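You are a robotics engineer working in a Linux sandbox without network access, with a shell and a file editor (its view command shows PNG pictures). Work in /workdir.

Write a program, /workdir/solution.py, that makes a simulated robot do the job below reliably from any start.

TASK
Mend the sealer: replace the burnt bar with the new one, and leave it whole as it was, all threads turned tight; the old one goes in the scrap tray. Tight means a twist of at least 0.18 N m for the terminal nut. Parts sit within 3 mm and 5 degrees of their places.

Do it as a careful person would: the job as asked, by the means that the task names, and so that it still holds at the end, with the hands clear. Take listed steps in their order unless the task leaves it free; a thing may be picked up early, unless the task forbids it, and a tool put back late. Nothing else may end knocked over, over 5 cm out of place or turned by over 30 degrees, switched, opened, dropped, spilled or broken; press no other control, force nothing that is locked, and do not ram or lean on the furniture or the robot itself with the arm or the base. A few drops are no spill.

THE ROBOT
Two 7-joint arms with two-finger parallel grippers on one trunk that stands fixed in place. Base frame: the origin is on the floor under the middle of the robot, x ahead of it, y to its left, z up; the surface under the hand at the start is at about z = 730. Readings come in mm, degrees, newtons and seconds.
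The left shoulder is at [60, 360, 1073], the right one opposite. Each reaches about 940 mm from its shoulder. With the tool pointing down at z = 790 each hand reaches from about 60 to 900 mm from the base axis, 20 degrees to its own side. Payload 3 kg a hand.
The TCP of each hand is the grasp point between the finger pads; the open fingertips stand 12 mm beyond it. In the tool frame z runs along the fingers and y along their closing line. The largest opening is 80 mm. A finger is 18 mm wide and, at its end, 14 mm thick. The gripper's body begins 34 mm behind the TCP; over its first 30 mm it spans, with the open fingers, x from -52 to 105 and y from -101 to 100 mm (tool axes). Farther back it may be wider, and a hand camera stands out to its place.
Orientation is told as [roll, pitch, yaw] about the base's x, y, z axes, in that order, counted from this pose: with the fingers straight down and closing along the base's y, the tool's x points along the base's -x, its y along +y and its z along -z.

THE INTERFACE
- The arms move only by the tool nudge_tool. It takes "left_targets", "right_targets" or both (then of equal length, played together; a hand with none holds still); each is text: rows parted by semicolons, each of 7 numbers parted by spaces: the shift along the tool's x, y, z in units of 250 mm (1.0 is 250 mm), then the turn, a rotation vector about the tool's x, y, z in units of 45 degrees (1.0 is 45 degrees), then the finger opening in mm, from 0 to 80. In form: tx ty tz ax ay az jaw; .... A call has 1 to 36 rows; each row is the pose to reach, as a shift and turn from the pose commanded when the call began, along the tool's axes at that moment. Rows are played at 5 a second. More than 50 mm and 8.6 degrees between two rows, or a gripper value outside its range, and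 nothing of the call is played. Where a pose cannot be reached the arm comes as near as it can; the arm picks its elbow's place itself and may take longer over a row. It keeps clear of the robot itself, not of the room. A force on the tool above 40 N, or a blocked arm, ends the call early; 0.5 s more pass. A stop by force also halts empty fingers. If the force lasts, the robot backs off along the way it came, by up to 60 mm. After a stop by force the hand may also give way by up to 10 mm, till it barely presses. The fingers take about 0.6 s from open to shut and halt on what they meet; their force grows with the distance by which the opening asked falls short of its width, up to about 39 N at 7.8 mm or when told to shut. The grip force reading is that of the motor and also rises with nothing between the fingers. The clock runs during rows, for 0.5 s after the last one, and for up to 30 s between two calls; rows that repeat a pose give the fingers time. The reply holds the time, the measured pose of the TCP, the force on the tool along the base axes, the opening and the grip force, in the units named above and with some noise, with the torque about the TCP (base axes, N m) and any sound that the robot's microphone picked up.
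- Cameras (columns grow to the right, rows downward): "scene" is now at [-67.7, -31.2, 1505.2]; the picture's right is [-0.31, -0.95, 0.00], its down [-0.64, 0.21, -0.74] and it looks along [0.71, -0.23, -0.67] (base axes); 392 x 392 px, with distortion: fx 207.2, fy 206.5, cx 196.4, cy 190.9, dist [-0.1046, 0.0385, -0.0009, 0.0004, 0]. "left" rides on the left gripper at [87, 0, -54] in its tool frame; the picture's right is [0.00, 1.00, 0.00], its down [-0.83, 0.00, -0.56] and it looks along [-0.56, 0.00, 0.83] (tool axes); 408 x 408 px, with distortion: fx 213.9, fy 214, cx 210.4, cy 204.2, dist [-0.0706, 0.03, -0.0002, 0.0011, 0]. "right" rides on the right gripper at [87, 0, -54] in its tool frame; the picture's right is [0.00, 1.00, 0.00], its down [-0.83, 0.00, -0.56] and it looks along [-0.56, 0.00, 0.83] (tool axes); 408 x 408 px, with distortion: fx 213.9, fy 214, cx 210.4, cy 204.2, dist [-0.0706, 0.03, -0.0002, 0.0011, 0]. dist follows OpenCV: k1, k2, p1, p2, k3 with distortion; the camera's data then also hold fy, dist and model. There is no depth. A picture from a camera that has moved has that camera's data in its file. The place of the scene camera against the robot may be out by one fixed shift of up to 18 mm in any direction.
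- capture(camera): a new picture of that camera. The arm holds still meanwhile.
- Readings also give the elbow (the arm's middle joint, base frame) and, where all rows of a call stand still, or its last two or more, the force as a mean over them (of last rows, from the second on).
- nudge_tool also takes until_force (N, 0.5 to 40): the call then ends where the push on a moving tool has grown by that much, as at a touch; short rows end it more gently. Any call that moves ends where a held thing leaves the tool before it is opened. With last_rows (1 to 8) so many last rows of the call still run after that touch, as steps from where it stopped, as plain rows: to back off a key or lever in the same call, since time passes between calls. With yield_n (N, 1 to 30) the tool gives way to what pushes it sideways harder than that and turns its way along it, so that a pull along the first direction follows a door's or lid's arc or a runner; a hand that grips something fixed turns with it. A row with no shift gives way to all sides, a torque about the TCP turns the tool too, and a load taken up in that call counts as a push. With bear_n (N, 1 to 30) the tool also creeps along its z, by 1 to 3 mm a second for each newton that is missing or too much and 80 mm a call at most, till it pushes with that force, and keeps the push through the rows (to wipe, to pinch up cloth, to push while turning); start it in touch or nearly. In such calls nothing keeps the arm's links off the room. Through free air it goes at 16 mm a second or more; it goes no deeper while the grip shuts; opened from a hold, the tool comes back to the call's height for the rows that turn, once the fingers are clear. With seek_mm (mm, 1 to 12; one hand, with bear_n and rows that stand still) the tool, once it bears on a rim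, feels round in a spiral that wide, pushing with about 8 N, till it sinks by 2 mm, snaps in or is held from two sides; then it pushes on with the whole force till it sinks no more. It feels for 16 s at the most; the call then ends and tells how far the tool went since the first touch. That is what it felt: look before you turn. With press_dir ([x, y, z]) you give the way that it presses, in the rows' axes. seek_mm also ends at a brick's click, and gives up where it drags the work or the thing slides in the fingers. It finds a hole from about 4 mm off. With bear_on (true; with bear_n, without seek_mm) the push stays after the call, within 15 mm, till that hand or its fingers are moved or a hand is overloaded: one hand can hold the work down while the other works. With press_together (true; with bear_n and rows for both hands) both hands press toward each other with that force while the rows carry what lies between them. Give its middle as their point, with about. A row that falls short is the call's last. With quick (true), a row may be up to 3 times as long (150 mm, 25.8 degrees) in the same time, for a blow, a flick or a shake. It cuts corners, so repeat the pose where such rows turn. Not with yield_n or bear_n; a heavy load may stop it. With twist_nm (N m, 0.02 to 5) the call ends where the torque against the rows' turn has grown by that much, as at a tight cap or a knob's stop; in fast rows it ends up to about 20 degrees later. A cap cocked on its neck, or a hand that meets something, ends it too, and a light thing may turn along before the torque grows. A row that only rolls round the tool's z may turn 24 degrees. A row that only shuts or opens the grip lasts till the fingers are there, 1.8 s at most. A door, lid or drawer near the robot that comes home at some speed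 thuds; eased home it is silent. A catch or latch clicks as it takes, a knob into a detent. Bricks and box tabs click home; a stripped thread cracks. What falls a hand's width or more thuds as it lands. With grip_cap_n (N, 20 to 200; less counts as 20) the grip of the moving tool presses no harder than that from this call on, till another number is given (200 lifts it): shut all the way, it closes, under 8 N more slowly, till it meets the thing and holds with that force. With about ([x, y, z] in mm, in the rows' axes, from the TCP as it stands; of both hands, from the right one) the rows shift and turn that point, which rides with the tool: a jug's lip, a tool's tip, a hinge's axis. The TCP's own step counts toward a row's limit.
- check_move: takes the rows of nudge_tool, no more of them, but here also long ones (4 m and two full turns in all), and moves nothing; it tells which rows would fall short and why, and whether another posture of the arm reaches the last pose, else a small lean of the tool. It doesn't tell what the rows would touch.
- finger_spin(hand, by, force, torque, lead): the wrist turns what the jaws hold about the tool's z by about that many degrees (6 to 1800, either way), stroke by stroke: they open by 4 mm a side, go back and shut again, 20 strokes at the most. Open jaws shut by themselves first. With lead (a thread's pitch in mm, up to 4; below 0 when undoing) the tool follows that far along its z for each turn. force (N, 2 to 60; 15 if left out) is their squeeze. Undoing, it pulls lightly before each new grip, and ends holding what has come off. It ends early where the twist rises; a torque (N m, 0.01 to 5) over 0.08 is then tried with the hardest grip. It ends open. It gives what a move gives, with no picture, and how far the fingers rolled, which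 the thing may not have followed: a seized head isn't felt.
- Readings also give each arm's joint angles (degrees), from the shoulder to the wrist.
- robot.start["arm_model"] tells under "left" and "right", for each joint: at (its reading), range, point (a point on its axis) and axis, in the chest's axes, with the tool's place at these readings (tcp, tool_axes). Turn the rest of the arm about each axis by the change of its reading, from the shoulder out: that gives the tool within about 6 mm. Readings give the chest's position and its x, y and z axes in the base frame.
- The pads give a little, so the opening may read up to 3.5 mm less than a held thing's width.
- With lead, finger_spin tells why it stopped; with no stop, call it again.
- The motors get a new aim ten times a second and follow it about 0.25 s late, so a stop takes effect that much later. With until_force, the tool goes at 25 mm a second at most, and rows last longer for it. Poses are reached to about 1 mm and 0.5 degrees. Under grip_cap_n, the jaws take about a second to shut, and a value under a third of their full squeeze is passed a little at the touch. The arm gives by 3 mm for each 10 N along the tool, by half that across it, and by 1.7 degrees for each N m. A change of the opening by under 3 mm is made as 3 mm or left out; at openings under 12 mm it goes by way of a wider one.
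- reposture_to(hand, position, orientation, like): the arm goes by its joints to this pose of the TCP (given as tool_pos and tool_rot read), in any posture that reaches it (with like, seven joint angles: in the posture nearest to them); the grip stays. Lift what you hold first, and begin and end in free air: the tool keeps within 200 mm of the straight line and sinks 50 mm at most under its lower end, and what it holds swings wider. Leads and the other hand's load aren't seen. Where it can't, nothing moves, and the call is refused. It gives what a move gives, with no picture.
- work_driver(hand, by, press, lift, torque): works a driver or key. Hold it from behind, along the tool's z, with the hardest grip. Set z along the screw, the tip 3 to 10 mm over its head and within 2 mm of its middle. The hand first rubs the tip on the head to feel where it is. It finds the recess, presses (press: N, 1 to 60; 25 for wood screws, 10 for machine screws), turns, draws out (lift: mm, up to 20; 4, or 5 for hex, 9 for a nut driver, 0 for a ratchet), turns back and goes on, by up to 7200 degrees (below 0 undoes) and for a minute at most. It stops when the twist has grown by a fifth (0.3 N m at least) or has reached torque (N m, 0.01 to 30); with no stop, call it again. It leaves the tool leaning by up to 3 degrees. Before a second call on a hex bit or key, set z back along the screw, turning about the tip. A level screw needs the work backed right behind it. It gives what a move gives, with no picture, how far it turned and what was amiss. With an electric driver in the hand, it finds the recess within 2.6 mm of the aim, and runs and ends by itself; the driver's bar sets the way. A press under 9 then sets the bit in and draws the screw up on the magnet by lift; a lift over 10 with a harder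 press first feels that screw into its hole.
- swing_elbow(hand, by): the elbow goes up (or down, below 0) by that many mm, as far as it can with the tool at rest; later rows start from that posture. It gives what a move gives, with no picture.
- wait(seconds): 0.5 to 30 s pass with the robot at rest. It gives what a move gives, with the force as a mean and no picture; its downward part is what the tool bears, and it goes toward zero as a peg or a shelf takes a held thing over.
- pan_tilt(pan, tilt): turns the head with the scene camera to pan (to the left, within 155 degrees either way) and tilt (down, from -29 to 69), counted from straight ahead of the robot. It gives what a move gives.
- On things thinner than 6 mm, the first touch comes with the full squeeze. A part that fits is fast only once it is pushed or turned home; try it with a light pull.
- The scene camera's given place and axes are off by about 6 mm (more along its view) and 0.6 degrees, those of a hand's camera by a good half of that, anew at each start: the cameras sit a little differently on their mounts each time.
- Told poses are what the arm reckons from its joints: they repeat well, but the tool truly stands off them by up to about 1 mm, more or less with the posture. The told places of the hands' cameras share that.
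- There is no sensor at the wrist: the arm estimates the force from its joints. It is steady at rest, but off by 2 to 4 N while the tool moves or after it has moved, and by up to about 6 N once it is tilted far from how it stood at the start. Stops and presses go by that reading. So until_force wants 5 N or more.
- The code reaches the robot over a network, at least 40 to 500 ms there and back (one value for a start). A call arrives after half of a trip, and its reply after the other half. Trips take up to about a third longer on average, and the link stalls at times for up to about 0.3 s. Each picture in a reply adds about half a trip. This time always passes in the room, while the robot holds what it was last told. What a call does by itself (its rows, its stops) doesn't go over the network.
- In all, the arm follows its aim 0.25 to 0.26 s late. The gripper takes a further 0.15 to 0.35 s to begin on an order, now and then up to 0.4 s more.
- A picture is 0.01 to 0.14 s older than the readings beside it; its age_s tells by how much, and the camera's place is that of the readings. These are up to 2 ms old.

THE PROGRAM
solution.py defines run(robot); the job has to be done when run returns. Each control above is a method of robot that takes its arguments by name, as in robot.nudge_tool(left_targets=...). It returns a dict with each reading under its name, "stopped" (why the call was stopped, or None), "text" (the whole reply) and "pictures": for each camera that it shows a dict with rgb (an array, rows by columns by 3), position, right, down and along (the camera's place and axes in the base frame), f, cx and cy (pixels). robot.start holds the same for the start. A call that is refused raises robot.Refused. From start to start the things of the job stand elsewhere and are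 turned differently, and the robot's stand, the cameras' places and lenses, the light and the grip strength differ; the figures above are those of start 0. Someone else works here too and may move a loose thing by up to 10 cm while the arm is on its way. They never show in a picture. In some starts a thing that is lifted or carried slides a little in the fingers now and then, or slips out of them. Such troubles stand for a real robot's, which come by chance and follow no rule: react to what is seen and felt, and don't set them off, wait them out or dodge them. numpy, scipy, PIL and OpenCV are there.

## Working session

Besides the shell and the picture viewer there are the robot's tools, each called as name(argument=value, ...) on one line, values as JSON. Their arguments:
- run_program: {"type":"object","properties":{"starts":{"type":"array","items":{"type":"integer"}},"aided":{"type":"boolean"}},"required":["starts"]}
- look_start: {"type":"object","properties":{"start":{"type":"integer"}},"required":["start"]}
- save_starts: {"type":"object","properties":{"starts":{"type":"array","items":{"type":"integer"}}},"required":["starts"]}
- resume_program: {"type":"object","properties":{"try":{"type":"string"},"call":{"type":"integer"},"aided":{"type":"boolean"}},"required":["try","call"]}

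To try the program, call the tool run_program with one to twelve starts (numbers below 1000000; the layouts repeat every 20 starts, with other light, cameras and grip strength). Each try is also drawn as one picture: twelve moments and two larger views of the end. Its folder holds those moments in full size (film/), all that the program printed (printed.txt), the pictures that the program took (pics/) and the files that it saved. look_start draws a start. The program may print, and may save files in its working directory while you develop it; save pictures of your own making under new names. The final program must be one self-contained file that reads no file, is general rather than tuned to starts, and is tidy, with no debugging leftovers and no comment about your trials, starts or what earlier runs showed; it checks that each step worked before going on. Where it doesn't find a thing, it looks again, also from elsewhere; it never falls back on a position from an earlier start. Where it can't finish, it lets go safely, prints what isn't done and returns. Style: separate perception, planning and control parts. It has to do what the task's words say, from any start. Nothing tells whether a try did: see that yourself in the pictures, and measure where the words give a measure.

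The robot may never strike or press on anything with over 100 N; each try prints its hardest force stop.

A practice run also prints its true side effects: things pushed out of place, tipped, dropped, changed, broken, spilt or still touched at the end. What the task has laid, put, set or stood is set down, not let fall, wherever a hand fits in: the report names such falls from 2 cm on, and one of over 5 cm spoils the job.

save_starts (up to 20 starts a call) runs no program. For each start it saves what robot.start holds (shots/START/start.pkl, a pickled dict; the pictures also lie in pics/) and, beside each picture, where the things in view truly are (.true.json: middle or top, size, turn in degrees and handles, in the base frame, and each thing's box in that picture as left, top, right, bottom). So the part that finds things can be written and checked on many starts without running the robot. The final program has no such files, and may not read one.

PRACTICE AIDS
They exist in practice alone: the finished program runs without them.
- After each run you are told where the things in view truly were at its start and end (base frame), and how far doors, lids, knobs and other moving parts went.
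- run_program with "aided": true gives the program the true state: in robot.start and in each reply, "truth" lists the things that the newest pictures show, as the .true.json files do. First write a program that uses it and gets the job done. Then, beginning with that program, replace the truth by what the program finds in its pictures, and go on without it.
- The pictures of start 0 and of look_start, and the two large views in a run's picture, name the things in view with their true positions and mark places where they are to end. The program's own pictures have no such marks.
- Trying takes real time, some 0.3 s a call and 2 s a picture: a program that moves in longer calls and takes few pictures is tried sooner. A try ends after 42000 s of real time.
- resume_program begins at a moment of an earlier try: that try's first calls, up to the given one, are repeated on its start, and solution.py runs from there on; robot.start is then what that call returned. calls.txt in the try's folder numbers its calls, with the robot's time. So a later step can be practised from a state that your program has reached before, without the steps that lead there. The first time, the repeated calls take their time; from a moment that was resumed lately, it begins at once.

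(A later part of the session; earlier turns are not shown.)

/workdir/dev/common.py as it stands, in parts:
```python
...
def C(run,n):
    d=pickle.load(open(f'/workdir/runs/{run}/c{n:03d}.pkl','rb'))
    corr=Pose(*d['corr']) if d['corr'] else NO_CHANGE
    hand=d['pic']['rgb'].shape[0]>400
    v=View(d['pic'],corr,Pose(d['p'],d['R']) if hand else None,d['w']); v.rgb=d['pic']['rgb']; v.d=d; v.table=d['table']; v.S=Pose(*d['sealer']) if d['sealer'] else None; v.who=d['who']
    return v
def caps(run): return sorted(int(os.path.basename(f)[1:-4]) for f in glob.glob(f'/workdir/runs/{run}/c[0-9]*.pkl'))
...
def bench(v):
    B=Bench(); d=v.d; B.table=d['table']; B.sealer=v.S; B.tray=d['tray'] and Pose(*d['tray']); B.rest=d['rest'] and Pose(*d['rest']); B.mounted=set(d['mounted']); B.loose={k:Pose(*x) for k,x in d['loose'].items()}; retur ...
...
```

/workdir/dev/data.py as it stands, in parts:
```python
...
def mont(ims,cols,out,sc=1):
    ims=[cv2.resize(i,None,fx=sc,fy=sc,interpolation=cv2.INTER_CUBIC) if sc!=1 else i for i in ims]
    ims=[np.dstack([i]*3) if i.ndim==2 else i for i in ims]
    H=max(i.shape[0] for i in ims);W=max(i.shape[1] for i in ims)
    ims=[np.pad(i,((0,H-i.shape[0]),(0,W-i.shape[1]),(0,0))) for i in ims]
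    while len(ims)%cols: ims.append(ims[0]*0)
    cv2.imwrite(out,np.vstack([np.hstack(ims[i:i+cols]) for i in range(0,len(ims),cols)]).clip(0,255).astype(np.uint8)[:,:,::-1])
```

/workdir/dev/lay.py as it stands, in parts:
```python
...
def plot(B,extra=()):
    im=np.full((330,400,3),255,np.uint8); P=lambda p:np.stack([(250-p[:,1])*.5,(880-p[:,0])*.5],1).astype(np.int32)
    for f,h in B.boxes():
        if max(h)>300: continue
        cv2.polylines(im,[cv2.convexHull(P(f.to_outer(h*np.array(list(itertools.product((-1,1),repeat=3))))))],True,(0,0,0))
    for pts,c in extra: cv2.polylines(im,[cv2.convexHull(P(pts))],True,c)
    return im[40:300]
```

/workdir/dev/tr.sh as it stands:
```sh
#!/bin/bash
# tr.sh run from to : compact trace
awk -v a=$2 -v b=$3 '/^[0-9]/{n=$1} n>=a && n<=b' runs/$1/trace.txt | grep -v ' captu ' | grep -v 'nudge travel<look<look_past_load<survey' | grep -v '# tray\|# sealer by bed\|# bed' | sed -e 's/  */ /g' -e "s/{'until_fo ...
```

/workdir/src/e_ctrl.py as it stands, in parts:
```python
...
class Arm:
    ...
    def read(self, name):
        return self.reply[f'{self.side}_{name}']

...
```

run_program(starts=[40,44,42,43,45,46,47,48], aided=true)

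```text
start 40: the program ran to its end; ended at 1430 s after 589 calls; force stops 0; side effects: none; picture: runs/033_start40/film.png
truly, at the start (base frame, mm): new bar middle [533.0, -28.0, 747.0], turned -91.0 degrees; terminal nut middle [688.0, -45.0, 811.0], turned -90.0 degrees; terminal nut middle [688.0, -245.0, 811.0], turned -90.0 degrees; burnt bar middle [688.0, -145.0, 799.0], turned -90.0 degrees; sealer scrap top [542.0, -356.0, 734.0], turned -76.0 degrees; sealer press arm middle [688.0, -348.0, 987.0], turned to 100.0 degrees (shut 0.0, open 100.0); filling funnel middle [708.0, 190.0, 782.0], turned -90.0 degrees; scrap tray middle [542.0, -356.0, 741.0], turned -76.0 degrees; funnel rest middle [708.0, 190.0, 745.0], turned -90.0 degrees; thumb nut middle [568.0, 220.0, 737.0], turned -90.0 degrees; filling stand base middle [688.0, 350.0, 819.0], turned -90.0 degrees; bag sealer middle [685.0, -181.0, 788.0], turned -90.0 degrees; ring arm middle [553.0, 348.0, 738.0], turned 0.0 degrees; bar rest middle [533.0, -28.0, 736.0], turned -91.0 degrees; filling stand leaflet middle [927.0, 350.0, 863.0], turned -90.0 degrees; spacer sleeve middle [633.0, 475.0, 797.0], turned -90.0 degrees
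truly, at the end (base frame, mm): new bar middle [688.0, -144.0, 799.0], turned -90.0 degrees; terminal nut middle [688.0, -45.0, 811.0], turned -3.0 degrees; terminal nut middle [688.0, -245.0, 811.0], turned -35.0 degrees; burnt bar middle [542.0, -353.0, 739.0], turned -76.0 degrees; sealer scrap top [542.0, -356.0, 734.0], turned -76.0 degrees; sealer press arm middle [687.0, -348.0, 987.0], turned to 100.0 degrees (shut 0.0, open 100.0); bag sealer middle [685.0, -181.0, 788.0], turned -90.0 degrees; sealer leaflet middle [869.0, -147.0, 863.0], turned -87.0 degrees; bar rest middle [533.0, -28.0, 736.0], turned -91.0 degrees; scrap tray middle [542.0, -356.0, 741.0], turned -76.0 degrees; ring arm middle [553.0, 348.0, 738.0], turned 0.0 degrees; spacer sleeve middle [633.0, 475.0, 797.0], turned -90.0 degrees; thumb nut middle [568.0, 220.0, 737.0], turned -90.0 degrees; bag spout middle [578.0, 545.0, 763.0], turned -90.0 degrees; filling funnel middle [708.0, 190.0, 782.0], turned -90.0 degrees; filling stand base middle [688.0, 350.0, 819.0], turned -90.0 degrees
truly, parts that move: sealer press arm turns from 0 (shut) to 100 (open) degrees: 100 at the start, 100 to 100 on the way, 100 at the end
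[90] outer nut slipped.
[135] burnt bar slipped.
[220] new bar slipped.
[272] outer nut slipped.
[415] inner nut slipped.
[539] done []

start 44: the program ran to its end; ended at 1189 s after 619 calls; force stops 0; side effects: none; picture: runs/033_start44/film.png
truly, at the start (base frame, mm): new bar middle [528.0, -97.0, 747.0], turned -89.0 degrees; terminal nut middle [688.0, -95.0, 811.0], turned -90.0 degrees; terminal nut middle [688.0, -295.0, 811.0], turned -90.0 degrees; burnt bar middle [688.0, -195.0, 799.0], turned -90.0 degrees; sealer scrap top [531.0, -404.0, 734.0], turned -73.0 degrees; sealer press arm middle [688.0, -398.0, 987.0], turned to 100.0 degrees (shut 0.0, open 100.0); scrap tray middle [531.0, -404.0, 741.0], turned -73.0 degrees; thumb nut middle [568.0, 170.0, 737.0], turned -90.0 degrees; bar rest middle [528.0, -97.0, 736.0], turned -89.0 degrees; filling funnel middle [708.0, 140.0, 782.0], turned -90.0 degrees; bag sealer middle [685.0, -231.0, 788.0], turned -90.0 degrees; funnel rest middle [708.0, 140.0, 745.0], turned -90.0 degrees; ring arm middle [553.0, 298.0, 738.0], turned 0.0 degrees; filling stand base middle [688.0, 300.0, 819.0], turned -90.0 degrees
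truly, at the end (base frame, mm): new bar middle [686.0, -195.0, 799.0], turned -90.0 degrees; terminal nut middle [686.0, -96.0, 811.0], turned 8.0 degrees; terminal nut middle [686.0, -296.0, 811.0], turned -41.0 degrees; burnt bar middle [532.0, -401.0, 739.0], turned -74.0 degrees; sealer scrap top [532.0, -404.0, 734.0], turned -73.0 degrees; sealer press arm middle [685.0, -399.0, 987.0], turned to 100.0 degrees (shut 0.0, open 100.0); bag sealer middle [683.0, -232.0, 788.0], turned -90.0 degrees; bar rest middle [528.0, -97.0, 736.0], turned -89.0 degrees; sealer leaflet middle [902.0, -194.0, 863.0], turned -93.0 degrees; scrap tray middle [532.0, -404.0, 741.0], turned -73.0 degrees; spacer sleeve middle [633.0, 425.0, 797.0], turned -90.0 degrees; ring arm middle [553.0, 298.0, 738.0], turned 0.0 degrees; bag spout middle [578.0, 495.0, 763.0], turned -90.0 degrees; thumb nut middle [568.0, 170.0, 737.0], turned -90.0 degrees; filling funnel middle [708.0, 140.0, 782.0], turned -90.0 degrees; filling stand base middle [688.0, 300.0, 819.0], turned -90.0 degrees
truly, parts that move: sealer press arm turns from 0 (shut) to 100 (open) degrees: 100 at the start, 100 to 100 on the way, 100 at the end
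[60] inner nut slipped.
[127] burnt bar slipped.
[188] new bar slipped.
[217] outer nut slipped.
[288] outer nut did not go on its stud.
[574] done []

start 42: the program ran to its end; ended at 1302 s after 626 calls; force stops 0; side effects: none; picture: runs/033_start42/film.png
truly, at the start (base frame, mm): new bar middle [568.0, -56.0, 747.0], turned -109.0 degrees; terminal nut middle [688.0, -45.0, 811.0], turned -90.0 degrees; terminal nut middle [688.0, -245.0, 811.0], turned -90.0 degrees; burnt bar middle [688.0, -145.0, 799.0], turned -90.0 degrees; sealer scrap top [530.0, -330.0, 734.0], turned -89.0 degrees; sealer press arm middle [688.0, -348.0, 987.0], turned to 100.0 degrees (shut 0.0, open 100.0); scrap tray middle [530.0, -330.0, 741.0], turned -89.0 degrees; thumb nut middle [568.0, 220.0, 737.0], turned -90.0 degrees; filling funnel middle [708.0, 190.0, 782.0], turned -90.0 degrees; bag sealer middle [685.0, -181.0, 788.0], turned -90.0 degrees; bar rest middle [568.0, -56.0, 736.0], turned -109.0 degrees; funnel rest middle [708.0, 190.0, 745.0], turned -90.0 degrees; ring arm middle [553.0, 347.0, 738.0], turned 0.0 degrees; filling stand base middle [688.0, 350.0, 819.0], turned -90.0 degrees; sealer leaflet middle [866.0, -189.0, 863.0], turned -83.0 degrees
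truly, at the end (base frame, mm): new bar middle [687.0, -145.0, 799.0], turned -90.0 degrees; terminal nut middle [686.0, -45.0, 811.0], turned 65.0 degrees; terminal nut middle [687.0, -245.0, 811.0], turned 10.0 degrees; burnt bar middle [531.0, -328.0, 739.0], turned -89.0 degrees; sealer scrap top [530.0, -330.0, 734.0], turned -89.0 degrees; sealer press arm middle [688.0, -348.0, 987.0], turned to 100.0 degrees (shut 0.0, open 100.0); bag sealer middle [684.0, -181.0, 788.0], turned -90.0 degrees; bar rest middle [569.0, -56.0, 736.0], turned -109.0 degrees; sealer leaflet middle [866.0, -189.0, 863.0], turned -83.0 degrees; scrap tray middle [530.0, -330.0, 741.0], turned -89.0 degrees; ring arm middle [553.0, 347.0, 738.0], turned 0.0 degrees; spacer sleeve middle [633.0, 475.0, 797.0], turned -90.0 degrees; thumb nut middle [568.0, 220.0, 737.0], turned -90.0 degrees; bag spout middle [578.0, 545.0, 763.0], turned -90.0 degrees; filling funnel middle [708.0, 190.0, 782.0], turned -90.0 degrees; filling stand base middle [688.0, 350.0, 819.0], turned -90.0 degrees
truly, parts that move: sealer press arm turns from 0 (shut) to 100 (open) degrees: 100 at the start, 100 to 100 on the way, 100 at the end
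[56] inner nut slipped.
[118] outer nut slipped.
[162] burnt bar slipped.
[231] new bar slipped.
[281] outer nut slipped.
[574] done []

start 43: the program ran to its end; ended at 1308 s after 612 calls; force stops 0; side effects: none; picture: runs/033_start43/film.png
truly, at the start (base frame, mm): new bar middle [507.0, -140.0, 747.0], turned -94.0 degrees; terminal nut middle [638.0, -145.0, 811.0], turned -90.0 degrees; terminal nut middle [638.0, -345.0, 811.0], turned -90.0 degrees; burnt bar middle [638.0, -245.0, 799.0], turned -90.0 degrees; sealer scrap top [492.0, -412.0, 734.0], turned -73.0 degrees; sealer press arm middle [638.0, -448.0, 987.0], turned to 100.0 degrees (shut 0.0, open 100.0); scrap tray middle [492.0, -412.0, 741.0], turned -73.0 degrees; filling funnel middle [658.0, 90.0, 782.0], turned -90.0 degrees; bag sealer middle [635.0, -281.0, 788.0], turned -90.0 degrees; thumb nut middle [518.0, 120.0, 737.0], turned -90.0 degrees; funnel rest middle [658.0, 90.0, 745.0], turned -90.0 degrees; bar rest middle [507.0, -140.0, 736.0], turned -94.0 degrees; filling stand base middle [638.0, 250.0, 819.0], turned -90.0 degrees; ring arm middle [503.0, 248.0, 738.0], turned 0.0 degrees
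truly, at the end (base frame, mm): new bar middle [637.0, -245.0, 799.0], turned -90.0 degrees; terminal nut middle [637.0, -145.0, 811.0], turned 16.0 degrees; terminal nut middle [637.0, -345.0, 811.0], turned 39.0 degrees; burnt bar middle [489.0, -412.0, 739.0], turned -73.0 degrees; sealer scrap top [491.0, -412.0, 734.0], turned -73.0 degrees; sealer press arm middle [637.0, -448.0, 987.0], turned to 100.0 degrees (shut 0.0, open 100.0); bag sealer middle [634.0, -281.0, 788.0], turned -90.0 degrees; bar rest middle [507.0, -140.0, 736.0], turned -94.0 degrees; spacer sleeve middle [583.0, 375.0, 797.0], turned -90.0 degrees; scrap tray middle [491.0, -412.0, 741.0], turned -73.0 degrees; bag spout middle [528.0, 445.0, 763.0], turned -90.0 degrees; sealer leaflet middle [859.0, -239.0, 863.0], turned -84.0 degrees; ring arm middle [503.0, 248.0, 738.0], turned 0.0 degrees; filling stand base middle [638.0, 250.0, 819.0], turned -90.0 degrees; thumb nut middle [518.0, 120.0, 737.0], turned -90.0 degrees; filling funnel middle [658.0, 90.0, 782.0], turned -90.0 degrees
truly, parts that move: sealer press arm turns from 0 (shut) to 100 (open) degrees: 100 at the start, 100 to 100 on the way, 100 at the end
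[63] inner nut slipped.
[137] burnt bar slipped.
[195] new bar slipped.
[289] outer nut slipped.
[416] inner nut slipped.
[562] done []

start 45: the program ran to its end; ended at 1130 s after 561 calls; force stops 0; side effects: none; picture: runs/033_start45/film.png
truly, at the start (base frame, mm): new bar middle [477.0, -87.0, 747.0], turned -88.0 degrees; terminal nut middle [688.0, -45.0, 811.0], turned -90.0 degrees; terminal nut middle [688.0, -245.0, 811.0], turned -90.0 degrees; burnt bar middle [688.0, -145.0, 799.0], turned -90.0 degrees; sealer scrap top [561.0, -301.0, 734.0], turned -87.0 degrees; sealer press arm middle [688.0, -348.0, 987.0], turned to 100.0 degrees (shut 0.0, open 100.0); filling funnel middle [708.0, 190.0, 782.0], turned -90.0 degrees; funnel rest middle [708.0, 190.0, 745.0], turned -90.0 degrees; thumb nut middle [568.0, 220.0, 737.0], turned -90.0 degrees; filling stand base middle [688.0, 350.0, 819.0], turned -90.0 degrees; ring arm middle [553.0, 348.0, 738.0], turned 0.0 degrees; scrap tray middle [561.0, -301.0, 741.0], turned -87.0 degrees; filling stand leaflet middle [927.0, 350.0, 863.0], turned -90.0 degrees; spacer sleeve middle [633.0, 475.0, 797.0], turned -90.0 degrees; bar rest middle [477.0, -87.0, 736.0], turned -88.0 degrees; bag sealer middle [685.0, -181.0, 788.0], turned -90.0 degrees
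truly, at the end (base frame, mm): new bar middle [687.0, -146.0, 799.0], turned -90.0 degrees; terminal nut middle [687.0, -45.0, 811.0], turned 2.0 degrees; terminal nut middle [686.0, -245.0, 811.0], turned 8.0 degrees; burnt bar middle [556.0, -300.0, 739.0], turned -88.0 degrees; sealer scrap top [560.0, -301.0, 734.0], turned -87.0 degrees; sealer press arm middle [686.0, -348.0, 987.0], turned to 100.0 degrees (shut 0.0, open 100.0); bag sealer middle [683.0, -181.0, 788.0], turned -90.0 degrees; bar rest middle [477.0, -87.0, 736.0], turned -88.0 degrees; scrap tray middle [560.0, -301.0, 741.0], turned -87.0 degrees; sealer leaflet middle [871.0, -281.0, 863.0], turned -87.0 degrees; ring arm middle [553.0, 348.0, 738.0], turned 0.0 degrees; spacer sleeve middle [633.0, 475.0, 797.0], turned -90.0 degrees; thumb nut middle [568.0, 220.0, 737.0], turned -90.0 degrees; bag spout middle [578.0, 545.0, 763.0], turned -90.0 degrees; filling funnel middle [708.0, 190.0, 782.0], turned -90.0 degrees; filling stand base middle [688.0, 350.0, 819.0], turned -90.0 degrees
truly, parts that move: sealer press arm turns from 0 (shut) to 100 (open) degrees: 100 at the start, 100 to 100 on the way, 100 at the end
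[109] burnt bar slipped.
[185] new bar slipped.
[536] done []

start 46: the program ran to its end; ended at 1212 s after 533 calls; force stops 0; side effects: none; picture: runs/033_start46/film.png
truly, at the start (base frame, mm): new bar middle [515.0, -60.0, 747.0], turned -75.0 degrees; terminal nut middle [688.0, -45.0, 811.0], turned -90.0 degrees; terminal nut middle [688.0, -245.0, 811.0], turned -90.0 degrees; burnt bar middle [688.0, -145.0, 799.0], turned -90.0 degrees; sealer scrap top [529.0, -365.0, 734.0], turned -99.0 degrees; bar rest middle [515.0, -60.0, 736.0], turned -75.0 degrees; sealer press arm middle [688.0, -348.0, 987.0], turned to 100.0 degrees (shut 0.0, open 100.0); scrap tray middle [529.0, -365.0, 741.0], turned -99.0 degrees; thumb nut middle [568.0, 220.0, 737.0], turned -90.0 degrees; filling funnel middle [708.0, 190.0, 782.0], turned -90.0 degrees; funnel rest middle [708.0, 190.0, 745.0], turned -90.0 degrees; bag sealer middle [685.0, -181.0, 788.0], turned -90.0 degrees; ring arm middle [553.0, 348.0, 738.0], turned 0.0 degrees; filling stand base middle [688.0, 350.0, 819.0], turned -90.0 degrees
truly, at the end (base frame, mm): new bar middle [623.0, -139.0, 735.0], turned -95.0 degrees; terminal nut middle [438.0, -65.0, 737.0], turned 25.0 degrees; terminal nut middle [459.0, -205.0, 737.0], turned 91.0 degrees; burnt bar middle [543.0, -366.0, 739.0], turned -99.0 degrees; sealer scrap top [542.0, -367.0, 734.0], turned -99.0 degrees; sealer press arm middle [688.0, -348.0, 987.0], turned to 100.0 degrees (shut 0.0, open 100.0); scrap tray middle [542.0, -367.0, 741.0], turned -99.0 degrees; bar rest middle [515.0, -60.0, 736.0], turned -75.0 degrees; ring arm middle [553.0, 348.0, 738.0], turned 0.0 degrees; bag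 sealer middle [685.0, -181.0, 788.0], turned -90.0 degrees; spacer sleeve middle [633.0, 475.0, 797.0], turned -90.0 degrees; thumb nut middle [568.0, 220.0, 737.0], turned -90.0 degrees; bag spout middle [578.0, 545.0, 763.0], turned -90.0 degrees; filling stand base middle [688.0, 350.0, 819.0], turned -90.0 degrees; filling funnel middle [708.0, 190.0, 782.0], turned -90.0 degrees
truly, parts that move: sealer press arm turns from 0 (shut) to 100 (open) degrees: 100 at the start, 100 to 100 on the way, 100 at the end
[102] burnt bar slipped.
[125] hand touched something where it expected room.
[168] burnt bar does not lie in the scrap tray.
[196] new bar slipped.
[212] hand has no room at the new bar.
[228] hand has no room at the new bar.
[244] hand has no room at the new bar.
[260] hand has no room at the new bar.
[276] hand has no room at the new bar.
[292] hand has no room at the new bar.
[308] hand has no room at the new bar.
[327] burnt bar is not where it was.
[349] burnt bar is not where it was.
[371] burnt bar is not where it was.
[393] burnt bar is not where it was.
[415] burnt bar is not where it was.
[437] hand has no room at the burnt bar.
[459] burnt bar is not where it was.
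[481] burnt bar is not where it was.
[484] done ['the burnt bar is not in the scrap tray', 'the new bar is not on the sealer', 'the inner nut has not been tightened', 'the outer nut has not been tightened']

start 47: the program ran to its end; ended at 885 s after 409 calls; force stops 0; side effects: none; picture: runs/033_start47/film.png
truly, at the start (base frame, mm): new bar middle [526.0, -67.0, 747.0], turned -122.0 degrees; terminal nut middle [688.0, -45.0, 811.0], turned -90.0 degrees; terminal nut middle [688.0, -245.0, 811.0], turned -90.0 degrees; burnt bar middle [688.0, -145.0, 799.0], turned -90.0 degrees; sealer scrap top [519.0, -356.0, 734.0], turned -103.0 degrees; sealer press arm middle [688.0, -348.0, 987.0], turned to 100.0 degrees (shut 0.0, open 100.0); filling funnel middle [708.0, 190.0, 782.0], turned -90.0 degrees; scrap tray middle [519.0, -356.0, 741.0], turned -103.0 degrees; bar rest middle [526.0, -67.0, 736.0], turned -122.0 degrees; funnel rest middle [708.0, 190.0, 745.0], turned -90.0 degrees; bag sealer middle [685.0, -181.0, 788.0], turned -90.0 degrees; thumb nut middle [568.0, 220.0, 737.0], turned -90.0 degrees; sealer leaflet middle [903.0, -138.0, 863.0], turned -83.0 degrees
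truly, at the end (base frame, mm): new bar middle [586.0, -101.0, 735.0], turned -117.0 degrees; terminal nut middle [478.0, -5.0, 737.0], turned 23.0 degrees; terminal nut middle [437.0, -225.0, 737.0], turned 26.0 degrees; burnt bar middle [519.0, -356.0, 739.0], turned -103.0 degrees; sealer scrap top [519.0, -356.0, 734.0], turned -103.0 degrees; sealer press arm middle [687.0, -348.0, 987.0], turned to 100.0 degrees (shut 0.0, open 100.0); bag sealer middle [684.0, -181.0, 788.0], turned -90.0 degrees; bar rest middle [526.0, -67.0, 736.0], turned -122.0 degrees; sealer leaflet middle [903.0, -138.0, 863.0], turned -83.0 degrees; ring arm middle [553.0, 348.0, 738.0], turned 0.0 degrees; scrap tray middle [519.0, -356.0, 741.0], turned -103.0 degrees; spacer sleeve middle [633.0, 475.0, 797.0], turned -90.0 degrees; thumb nut middle [568.0, 220.0, 737.0], turned -90.0 degrees; bag spout middle [578.0, 545.0, 763.0], turned -90.0 degrees; filling funnel middle [708.0, 190.0, 782.0], turned -90.0 degrees; filling stand base middle [688.0, 350.0, 819.0], turned -90.0 degrees
truly, parts that move: sealer press arm turns from 0 (shut) to 100 (open) degrees: 100 at the start, 100 to 100 on the way, 100 at the end
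[56] inner nut slipped.
[143] burnt bar slipped.
[202] new bar slipped.
[222] hand has no room at the new bar.
[242] hand has no room at the new bar.
[266] new bar slipped.
[286] hand has no room at the new bar.
[306] hand has no room at the new bar.
[326] hand has no room at the new bar.
[346] hand has no room at the new bar.
[355] done ['the new bar is not on the sealer', 'the inner nut has not been tightened', 'the outer nut has not been tightened']

start 48: the program ran to its end; ended at 2054 s after 995 calls; force stops 1, the hardest at 61 N; side effects: none; picture: runs/033_start48/film.png
truly, at the start (base frame, mm): new bar middle [477.0, -137.0, 747.0], turned -86.0 degrees; terminal nut middle [688.0, -45.0, 811.0], turned -90.0 degrees; terminal nut middle [688.0, -245.0, 811.0], turned -90.0 degrees; burnt bar middle [688.0, -145.0, 799.0], turned -90.0 degrees; sealer scrap top [566.0, -352.0, 734.0], turned -93.0 degrees; sealer press arm middle [688.0, -348.0, 987.0], turned to 100.0 degrees (shut 0.0, open 100.0); filling funnel middle [708.0, 190.0, 782.0], turned -90.0 degrees; thumb nut middle [568.0, 220.0, 737.0], turned -90.0 degrees; funnel rest middle [708.0, 190.0, 745.0], turned -90.0 degrees; ring arm middle [553.0, 348.0, 738.0], turned 0.0 degrees; scrap tray middle [566.0, -352.0, 741.0], turned -93.0 degrees; bar rest middle [477.0, -137.0, 736.0], turned -86.0 degrees; filling stand base middle [688.0, 350.0, 819.0], turned -90.0 degrees; bag sealer middle [685.0, -181.0, 788.0], turned -90.0 degrees; spacer sleeve middle [633.0, 475.0, 797.0], turned -90.0 degrees
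truly, at the end (base frame, mm): new bar middle [687.0, -144.0, 799.0], turned -90.0 degrees; terminal nut middle [688.0, -45.0, 811.0], turned 8.0 degrees; terminal nut middle [619.0, -238.0, 743.0], turned -85.0 degrees; burnt bar middle [564.0, -360.0, 739.0], turned -93.0 degrees; sealer scrap top [564.0, -352.0, 734.0], turned -93.0 degrees; sealer press arm middle [688.0, -348.0, 987.0], turned to 100.0 degrees (shut 0.0, open 100.0); bag sealer middle [685.0, -181.0, 788.0], turned -90.0 degrees; bar rest middle [477.0, -137.0, 736.0], turned -86.0 degrees; scrap tray middle [564.0, -352.0, 741.0], turned -93.0 degrees; sealer leaflet middle [904.0, -263.0, 863.0], turned -95.0 degrees; ring arm middle [553.0, 348.0, 738.0], turned 0.0 degrees; spacer sleeve middle [633.0, 475.0, 797.0], turned -90.0 degrees; thumb nut middle [568.0, 220.0, 737.0], turned -90.0 degrees; bag spout middle [578.0, 545.0, 763.0], turned -90.0 degrees; filling funnel middle [708.0, 190.0, 782.0], turned -90.0 degrees; filling stand base middle [688.0, 350.0, 819.0], turned -90.0 degrees
truly, parts that move: sealer press arm turns from 0 (shut) to 100 (open) degrees: 100 at the start, 100 to 100 on the way, 100 at the end
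[56] inner nut slipped.
[165] burnt bar slipped.
[190] burnt bar slipped.
[248] new bar slipped.
[493] inner nut slipped.
[542] inner nut was not found.
[589] inner nut was not found.
[646] inner nut was not found.
[693] inner nut was not found.
[742] inner nut was not found.
[791] inner nut was not found.
[845] inner nut was not found.
[856] done ['the inner nut has not been tightened']
```

```bash
cd /workdir; dev/tr.sh 033_start46 196 212 170 | grep -v 'look<_looks\|measure_sealer\|draw_back'; echo; dev/tr.sh 033_start47 202 270 170 | grep -v 'look<_looks\|measure_sealer\|draw_back\|# taped\|# bar '; python3 - <<'E'
exec(open('/workdir/dev/lay.py').read())
ims=[]
for run,n in (('033_start46',228),('033_start47',222),('033_start47',286),('033_start48',589)):
    v=C(run,max(c for c in caps(run) if c<=n)); B=bench(v); ims.append(plot(B)); 
    ims.append(255*(v.rgb/255.)**.7)
ims=[cv2.resize(np.asarray(i,np.uint8),(400,330)) if i.shape[0]>300 else np.vstack([i,np.full((70,400,3),255,np.uint8)]) for i in ims]
mont(ims[::2]+ims[1::2],4,'v/a.png')
E
```

```text
196 605.2 travel<thread_bar_on_studs<fit_new_bar<_experiment [676.3, -140.2, 846.7] [1.4, 0.0, 90.9] F [0.1, 0.8, -0.3] w 0.0 j [-34.0, 49.8] e-106 
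 # !! Setback: the new bar slipped out of the fingers.
 # bar burnt bar [0.49 0.41] ([ 629.53 -140. 742.22] 84.67 1.27) [0.9 0.89]
 # bar new bar [0.8 0.72 0.52] ([ 623.25 -139.43 741.53] 84.86 0.96) [1. 1.]
 # rest [513.94 -62.73 742.4 ] 104.88
 # taped [ 622.44 -139.3 740.72] 84.83 [-0.01 -0.01 1. ] [1. 1.] 0.97
 # lies new bar [ 622.44 -139.3 740.72] 84.83 [-0.01 -0.01 1. ] [-93.86 74.33 -54.38 105.29 56.02 -52.97] False
 # grip None True
 # !! Setback: the hand has no room at the new bar.

202 566.7 travel<thread_bar_on_studs<fit_new_bar<_experiment [549.1, -77.4, 847.1] [-0.1, 0.1, 61.5] F [-1.7, 1.4, -2.4] w 0.0 j [-21.4, 35.1] e-63 
 # !! Setback: the new bar slipped out of the fingers.
 # rest [527.48 -68.85 742.9 ] 57.80
 # guesses ((0.67 [584.45 -99.53 742.9 ] 63.00) (0.58 [ 581.95 -102.03 754.9 ] 63.00) (0.48 [ 684.45 -147.03 804.9 ] 93.00) (0.29 [ 594.45 -264.53 742.9 ] 87.00))
 # bare 24.00 [588.08 -97.69 738.27] 61.40 [-0.03 0.01 1. ] [1. 0.99] 0.94 -0.00
 # lies new bar [588.36 -97.79 728.27] 61.40 [ 0.03 -0.01 -1. ] [-40.5 147.65 -67.12 135.48 52.63 -66.13] False
 # bare 24.00 [587.8 -97.39 738.73] 61.45 [-0.03 0.01 1. ] [0.94 1. ] 0.93 0.00
 # lies new bar [588.06 -97.5 728.74] 61.45 [ 0.03 -0.01 -1. ] [-40.58 147.6 -66.43 135.58 52.89 -65.9 ] False
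 # grip None True
 # !! Setback: the hand has no room at the new bar.
 # rest [527.48 -68.85 742.9 ] 57.80
 # guesses ((0.67 [ 585.56 -100. 742.9 ] 63.00) (0.61 [ 580.56 -102.5 754.9 ] 63.00) (0.47 [ 683.06 -147.5 804.9 ] 93.00) (0.21 [ 595.56 -190. 754.9 ] 99.00))
 # bare 24.00 [588.06 -97.9 739.75] 61.39 [-0.01 0.01 1. ] [1. 1.] 0.94 0.00
 # lies new bar [588.17 -98.01 729.75] 61.39 [ 0.01 -0.01 -1. ] [-41.03 147.58 -64.79 135.02 52.68 -65.51] False
 # bare 24.00 [587.97 -97.67 739.08] 61.39 [-0.03 0.01 1. ] [1. 1.] 0.92 0.00
 # lies new bar [588.26 -97.81 729.09] 61.39 [ 0.03 -0.01 -1. ] [-40.66 147.37 -65.95 135.47 52.63 -65.67] False
 # grip None True
 # !! Setback: the hand has no room at the new bar.
 # rest [527.48 -68.85 742.9 ] 57.80
 # guesses ((0.67 [585.76 -97.81 742.9 ] 63.00) (0.59 [ 580.76 -102.81 754.9 ] 63.00) (0.48 [ 683.26 -147.81 804.9 ] 93.00) (0.21 [ 595.76 -195.31 754.9 ] 102.00))
 # bare 24.00 [587.9 -97.85 739.15] 61.36 [-0.02 0.01 1. ] [0.97 1. ] 0.94 0.00
 # lies new bar [588.07 -97.97 729.16] 61.36 [ 0.02 -0.01 -1. ] [-40.8 147.61 -65.51 135.28 52.76 -65.98] False
 # bare 24.00 [587.77 -98.04 740.1 ] 61.40 [-0.03 0.02 1. ] [1. 1.] 0.93 0.00
 # lies new bar [588.04 -98.24 730.11] 61.40 [ 0.03 -0.02 -1. ] [-41.04 147.75 -64.24 134.86 52.58 -65.34] False
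 # grip ([ 537.36 -190.1 746.67] [61.4 -1.89 0.31] 24.00 40.00) True
263 691.9 travel<take<pick_up<fetch [537.0, -189.8, 775.2] [-1.8, 0.2, 61.6] F [0.8, 1.3, -2.4] w 40.0 j [-51.9, 28.5] e-125 
264 694.1 feel<approach<take<pick_up uf8.0 [537.4, -189.7, 746.9] [-1.7, 0.3, 61.6] F [0.8, 0.4, -0.8] w 40.0 j [-55.8, 26.6] e-127 
265 695.4 set_opening<grip<take<pick_up [537.4, -189.8, 746.9] [-1.7, 0.3, 61.6] F [0.4, 0.6, -0.4] w 23.5 j [-55.7, 26.6] e-127 
266 698.6 feel<take<pick_up<fetch uf10.0 [537.7, -189.8, 788.0] [-1.7, 0.3, 61.6] F [0.7, -0.1, -2.9] w 0.0 j [-49.3, 29.2] e-121  14 the held thing left the tool 
 # !! Setback: the new bar slipped out of the fingers.
```

View /workdir/v/a.png

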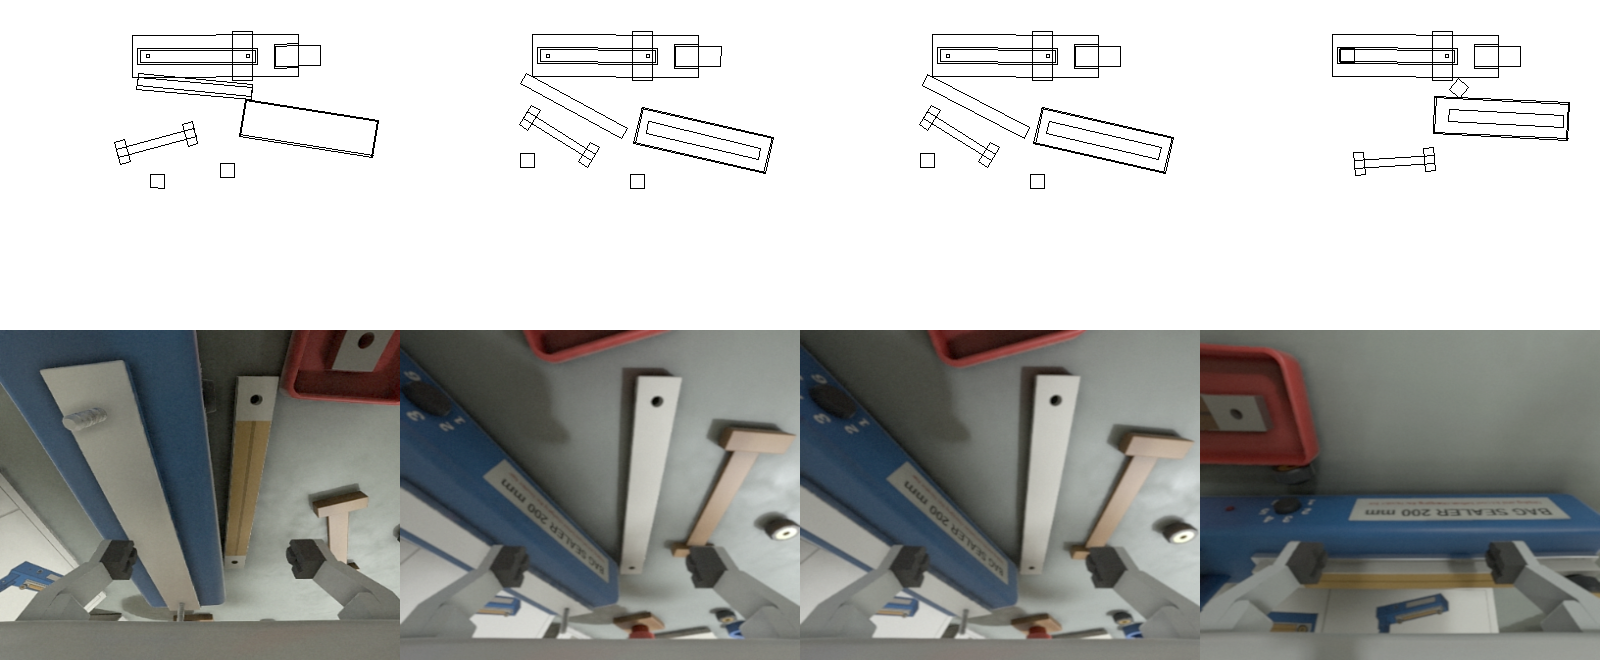

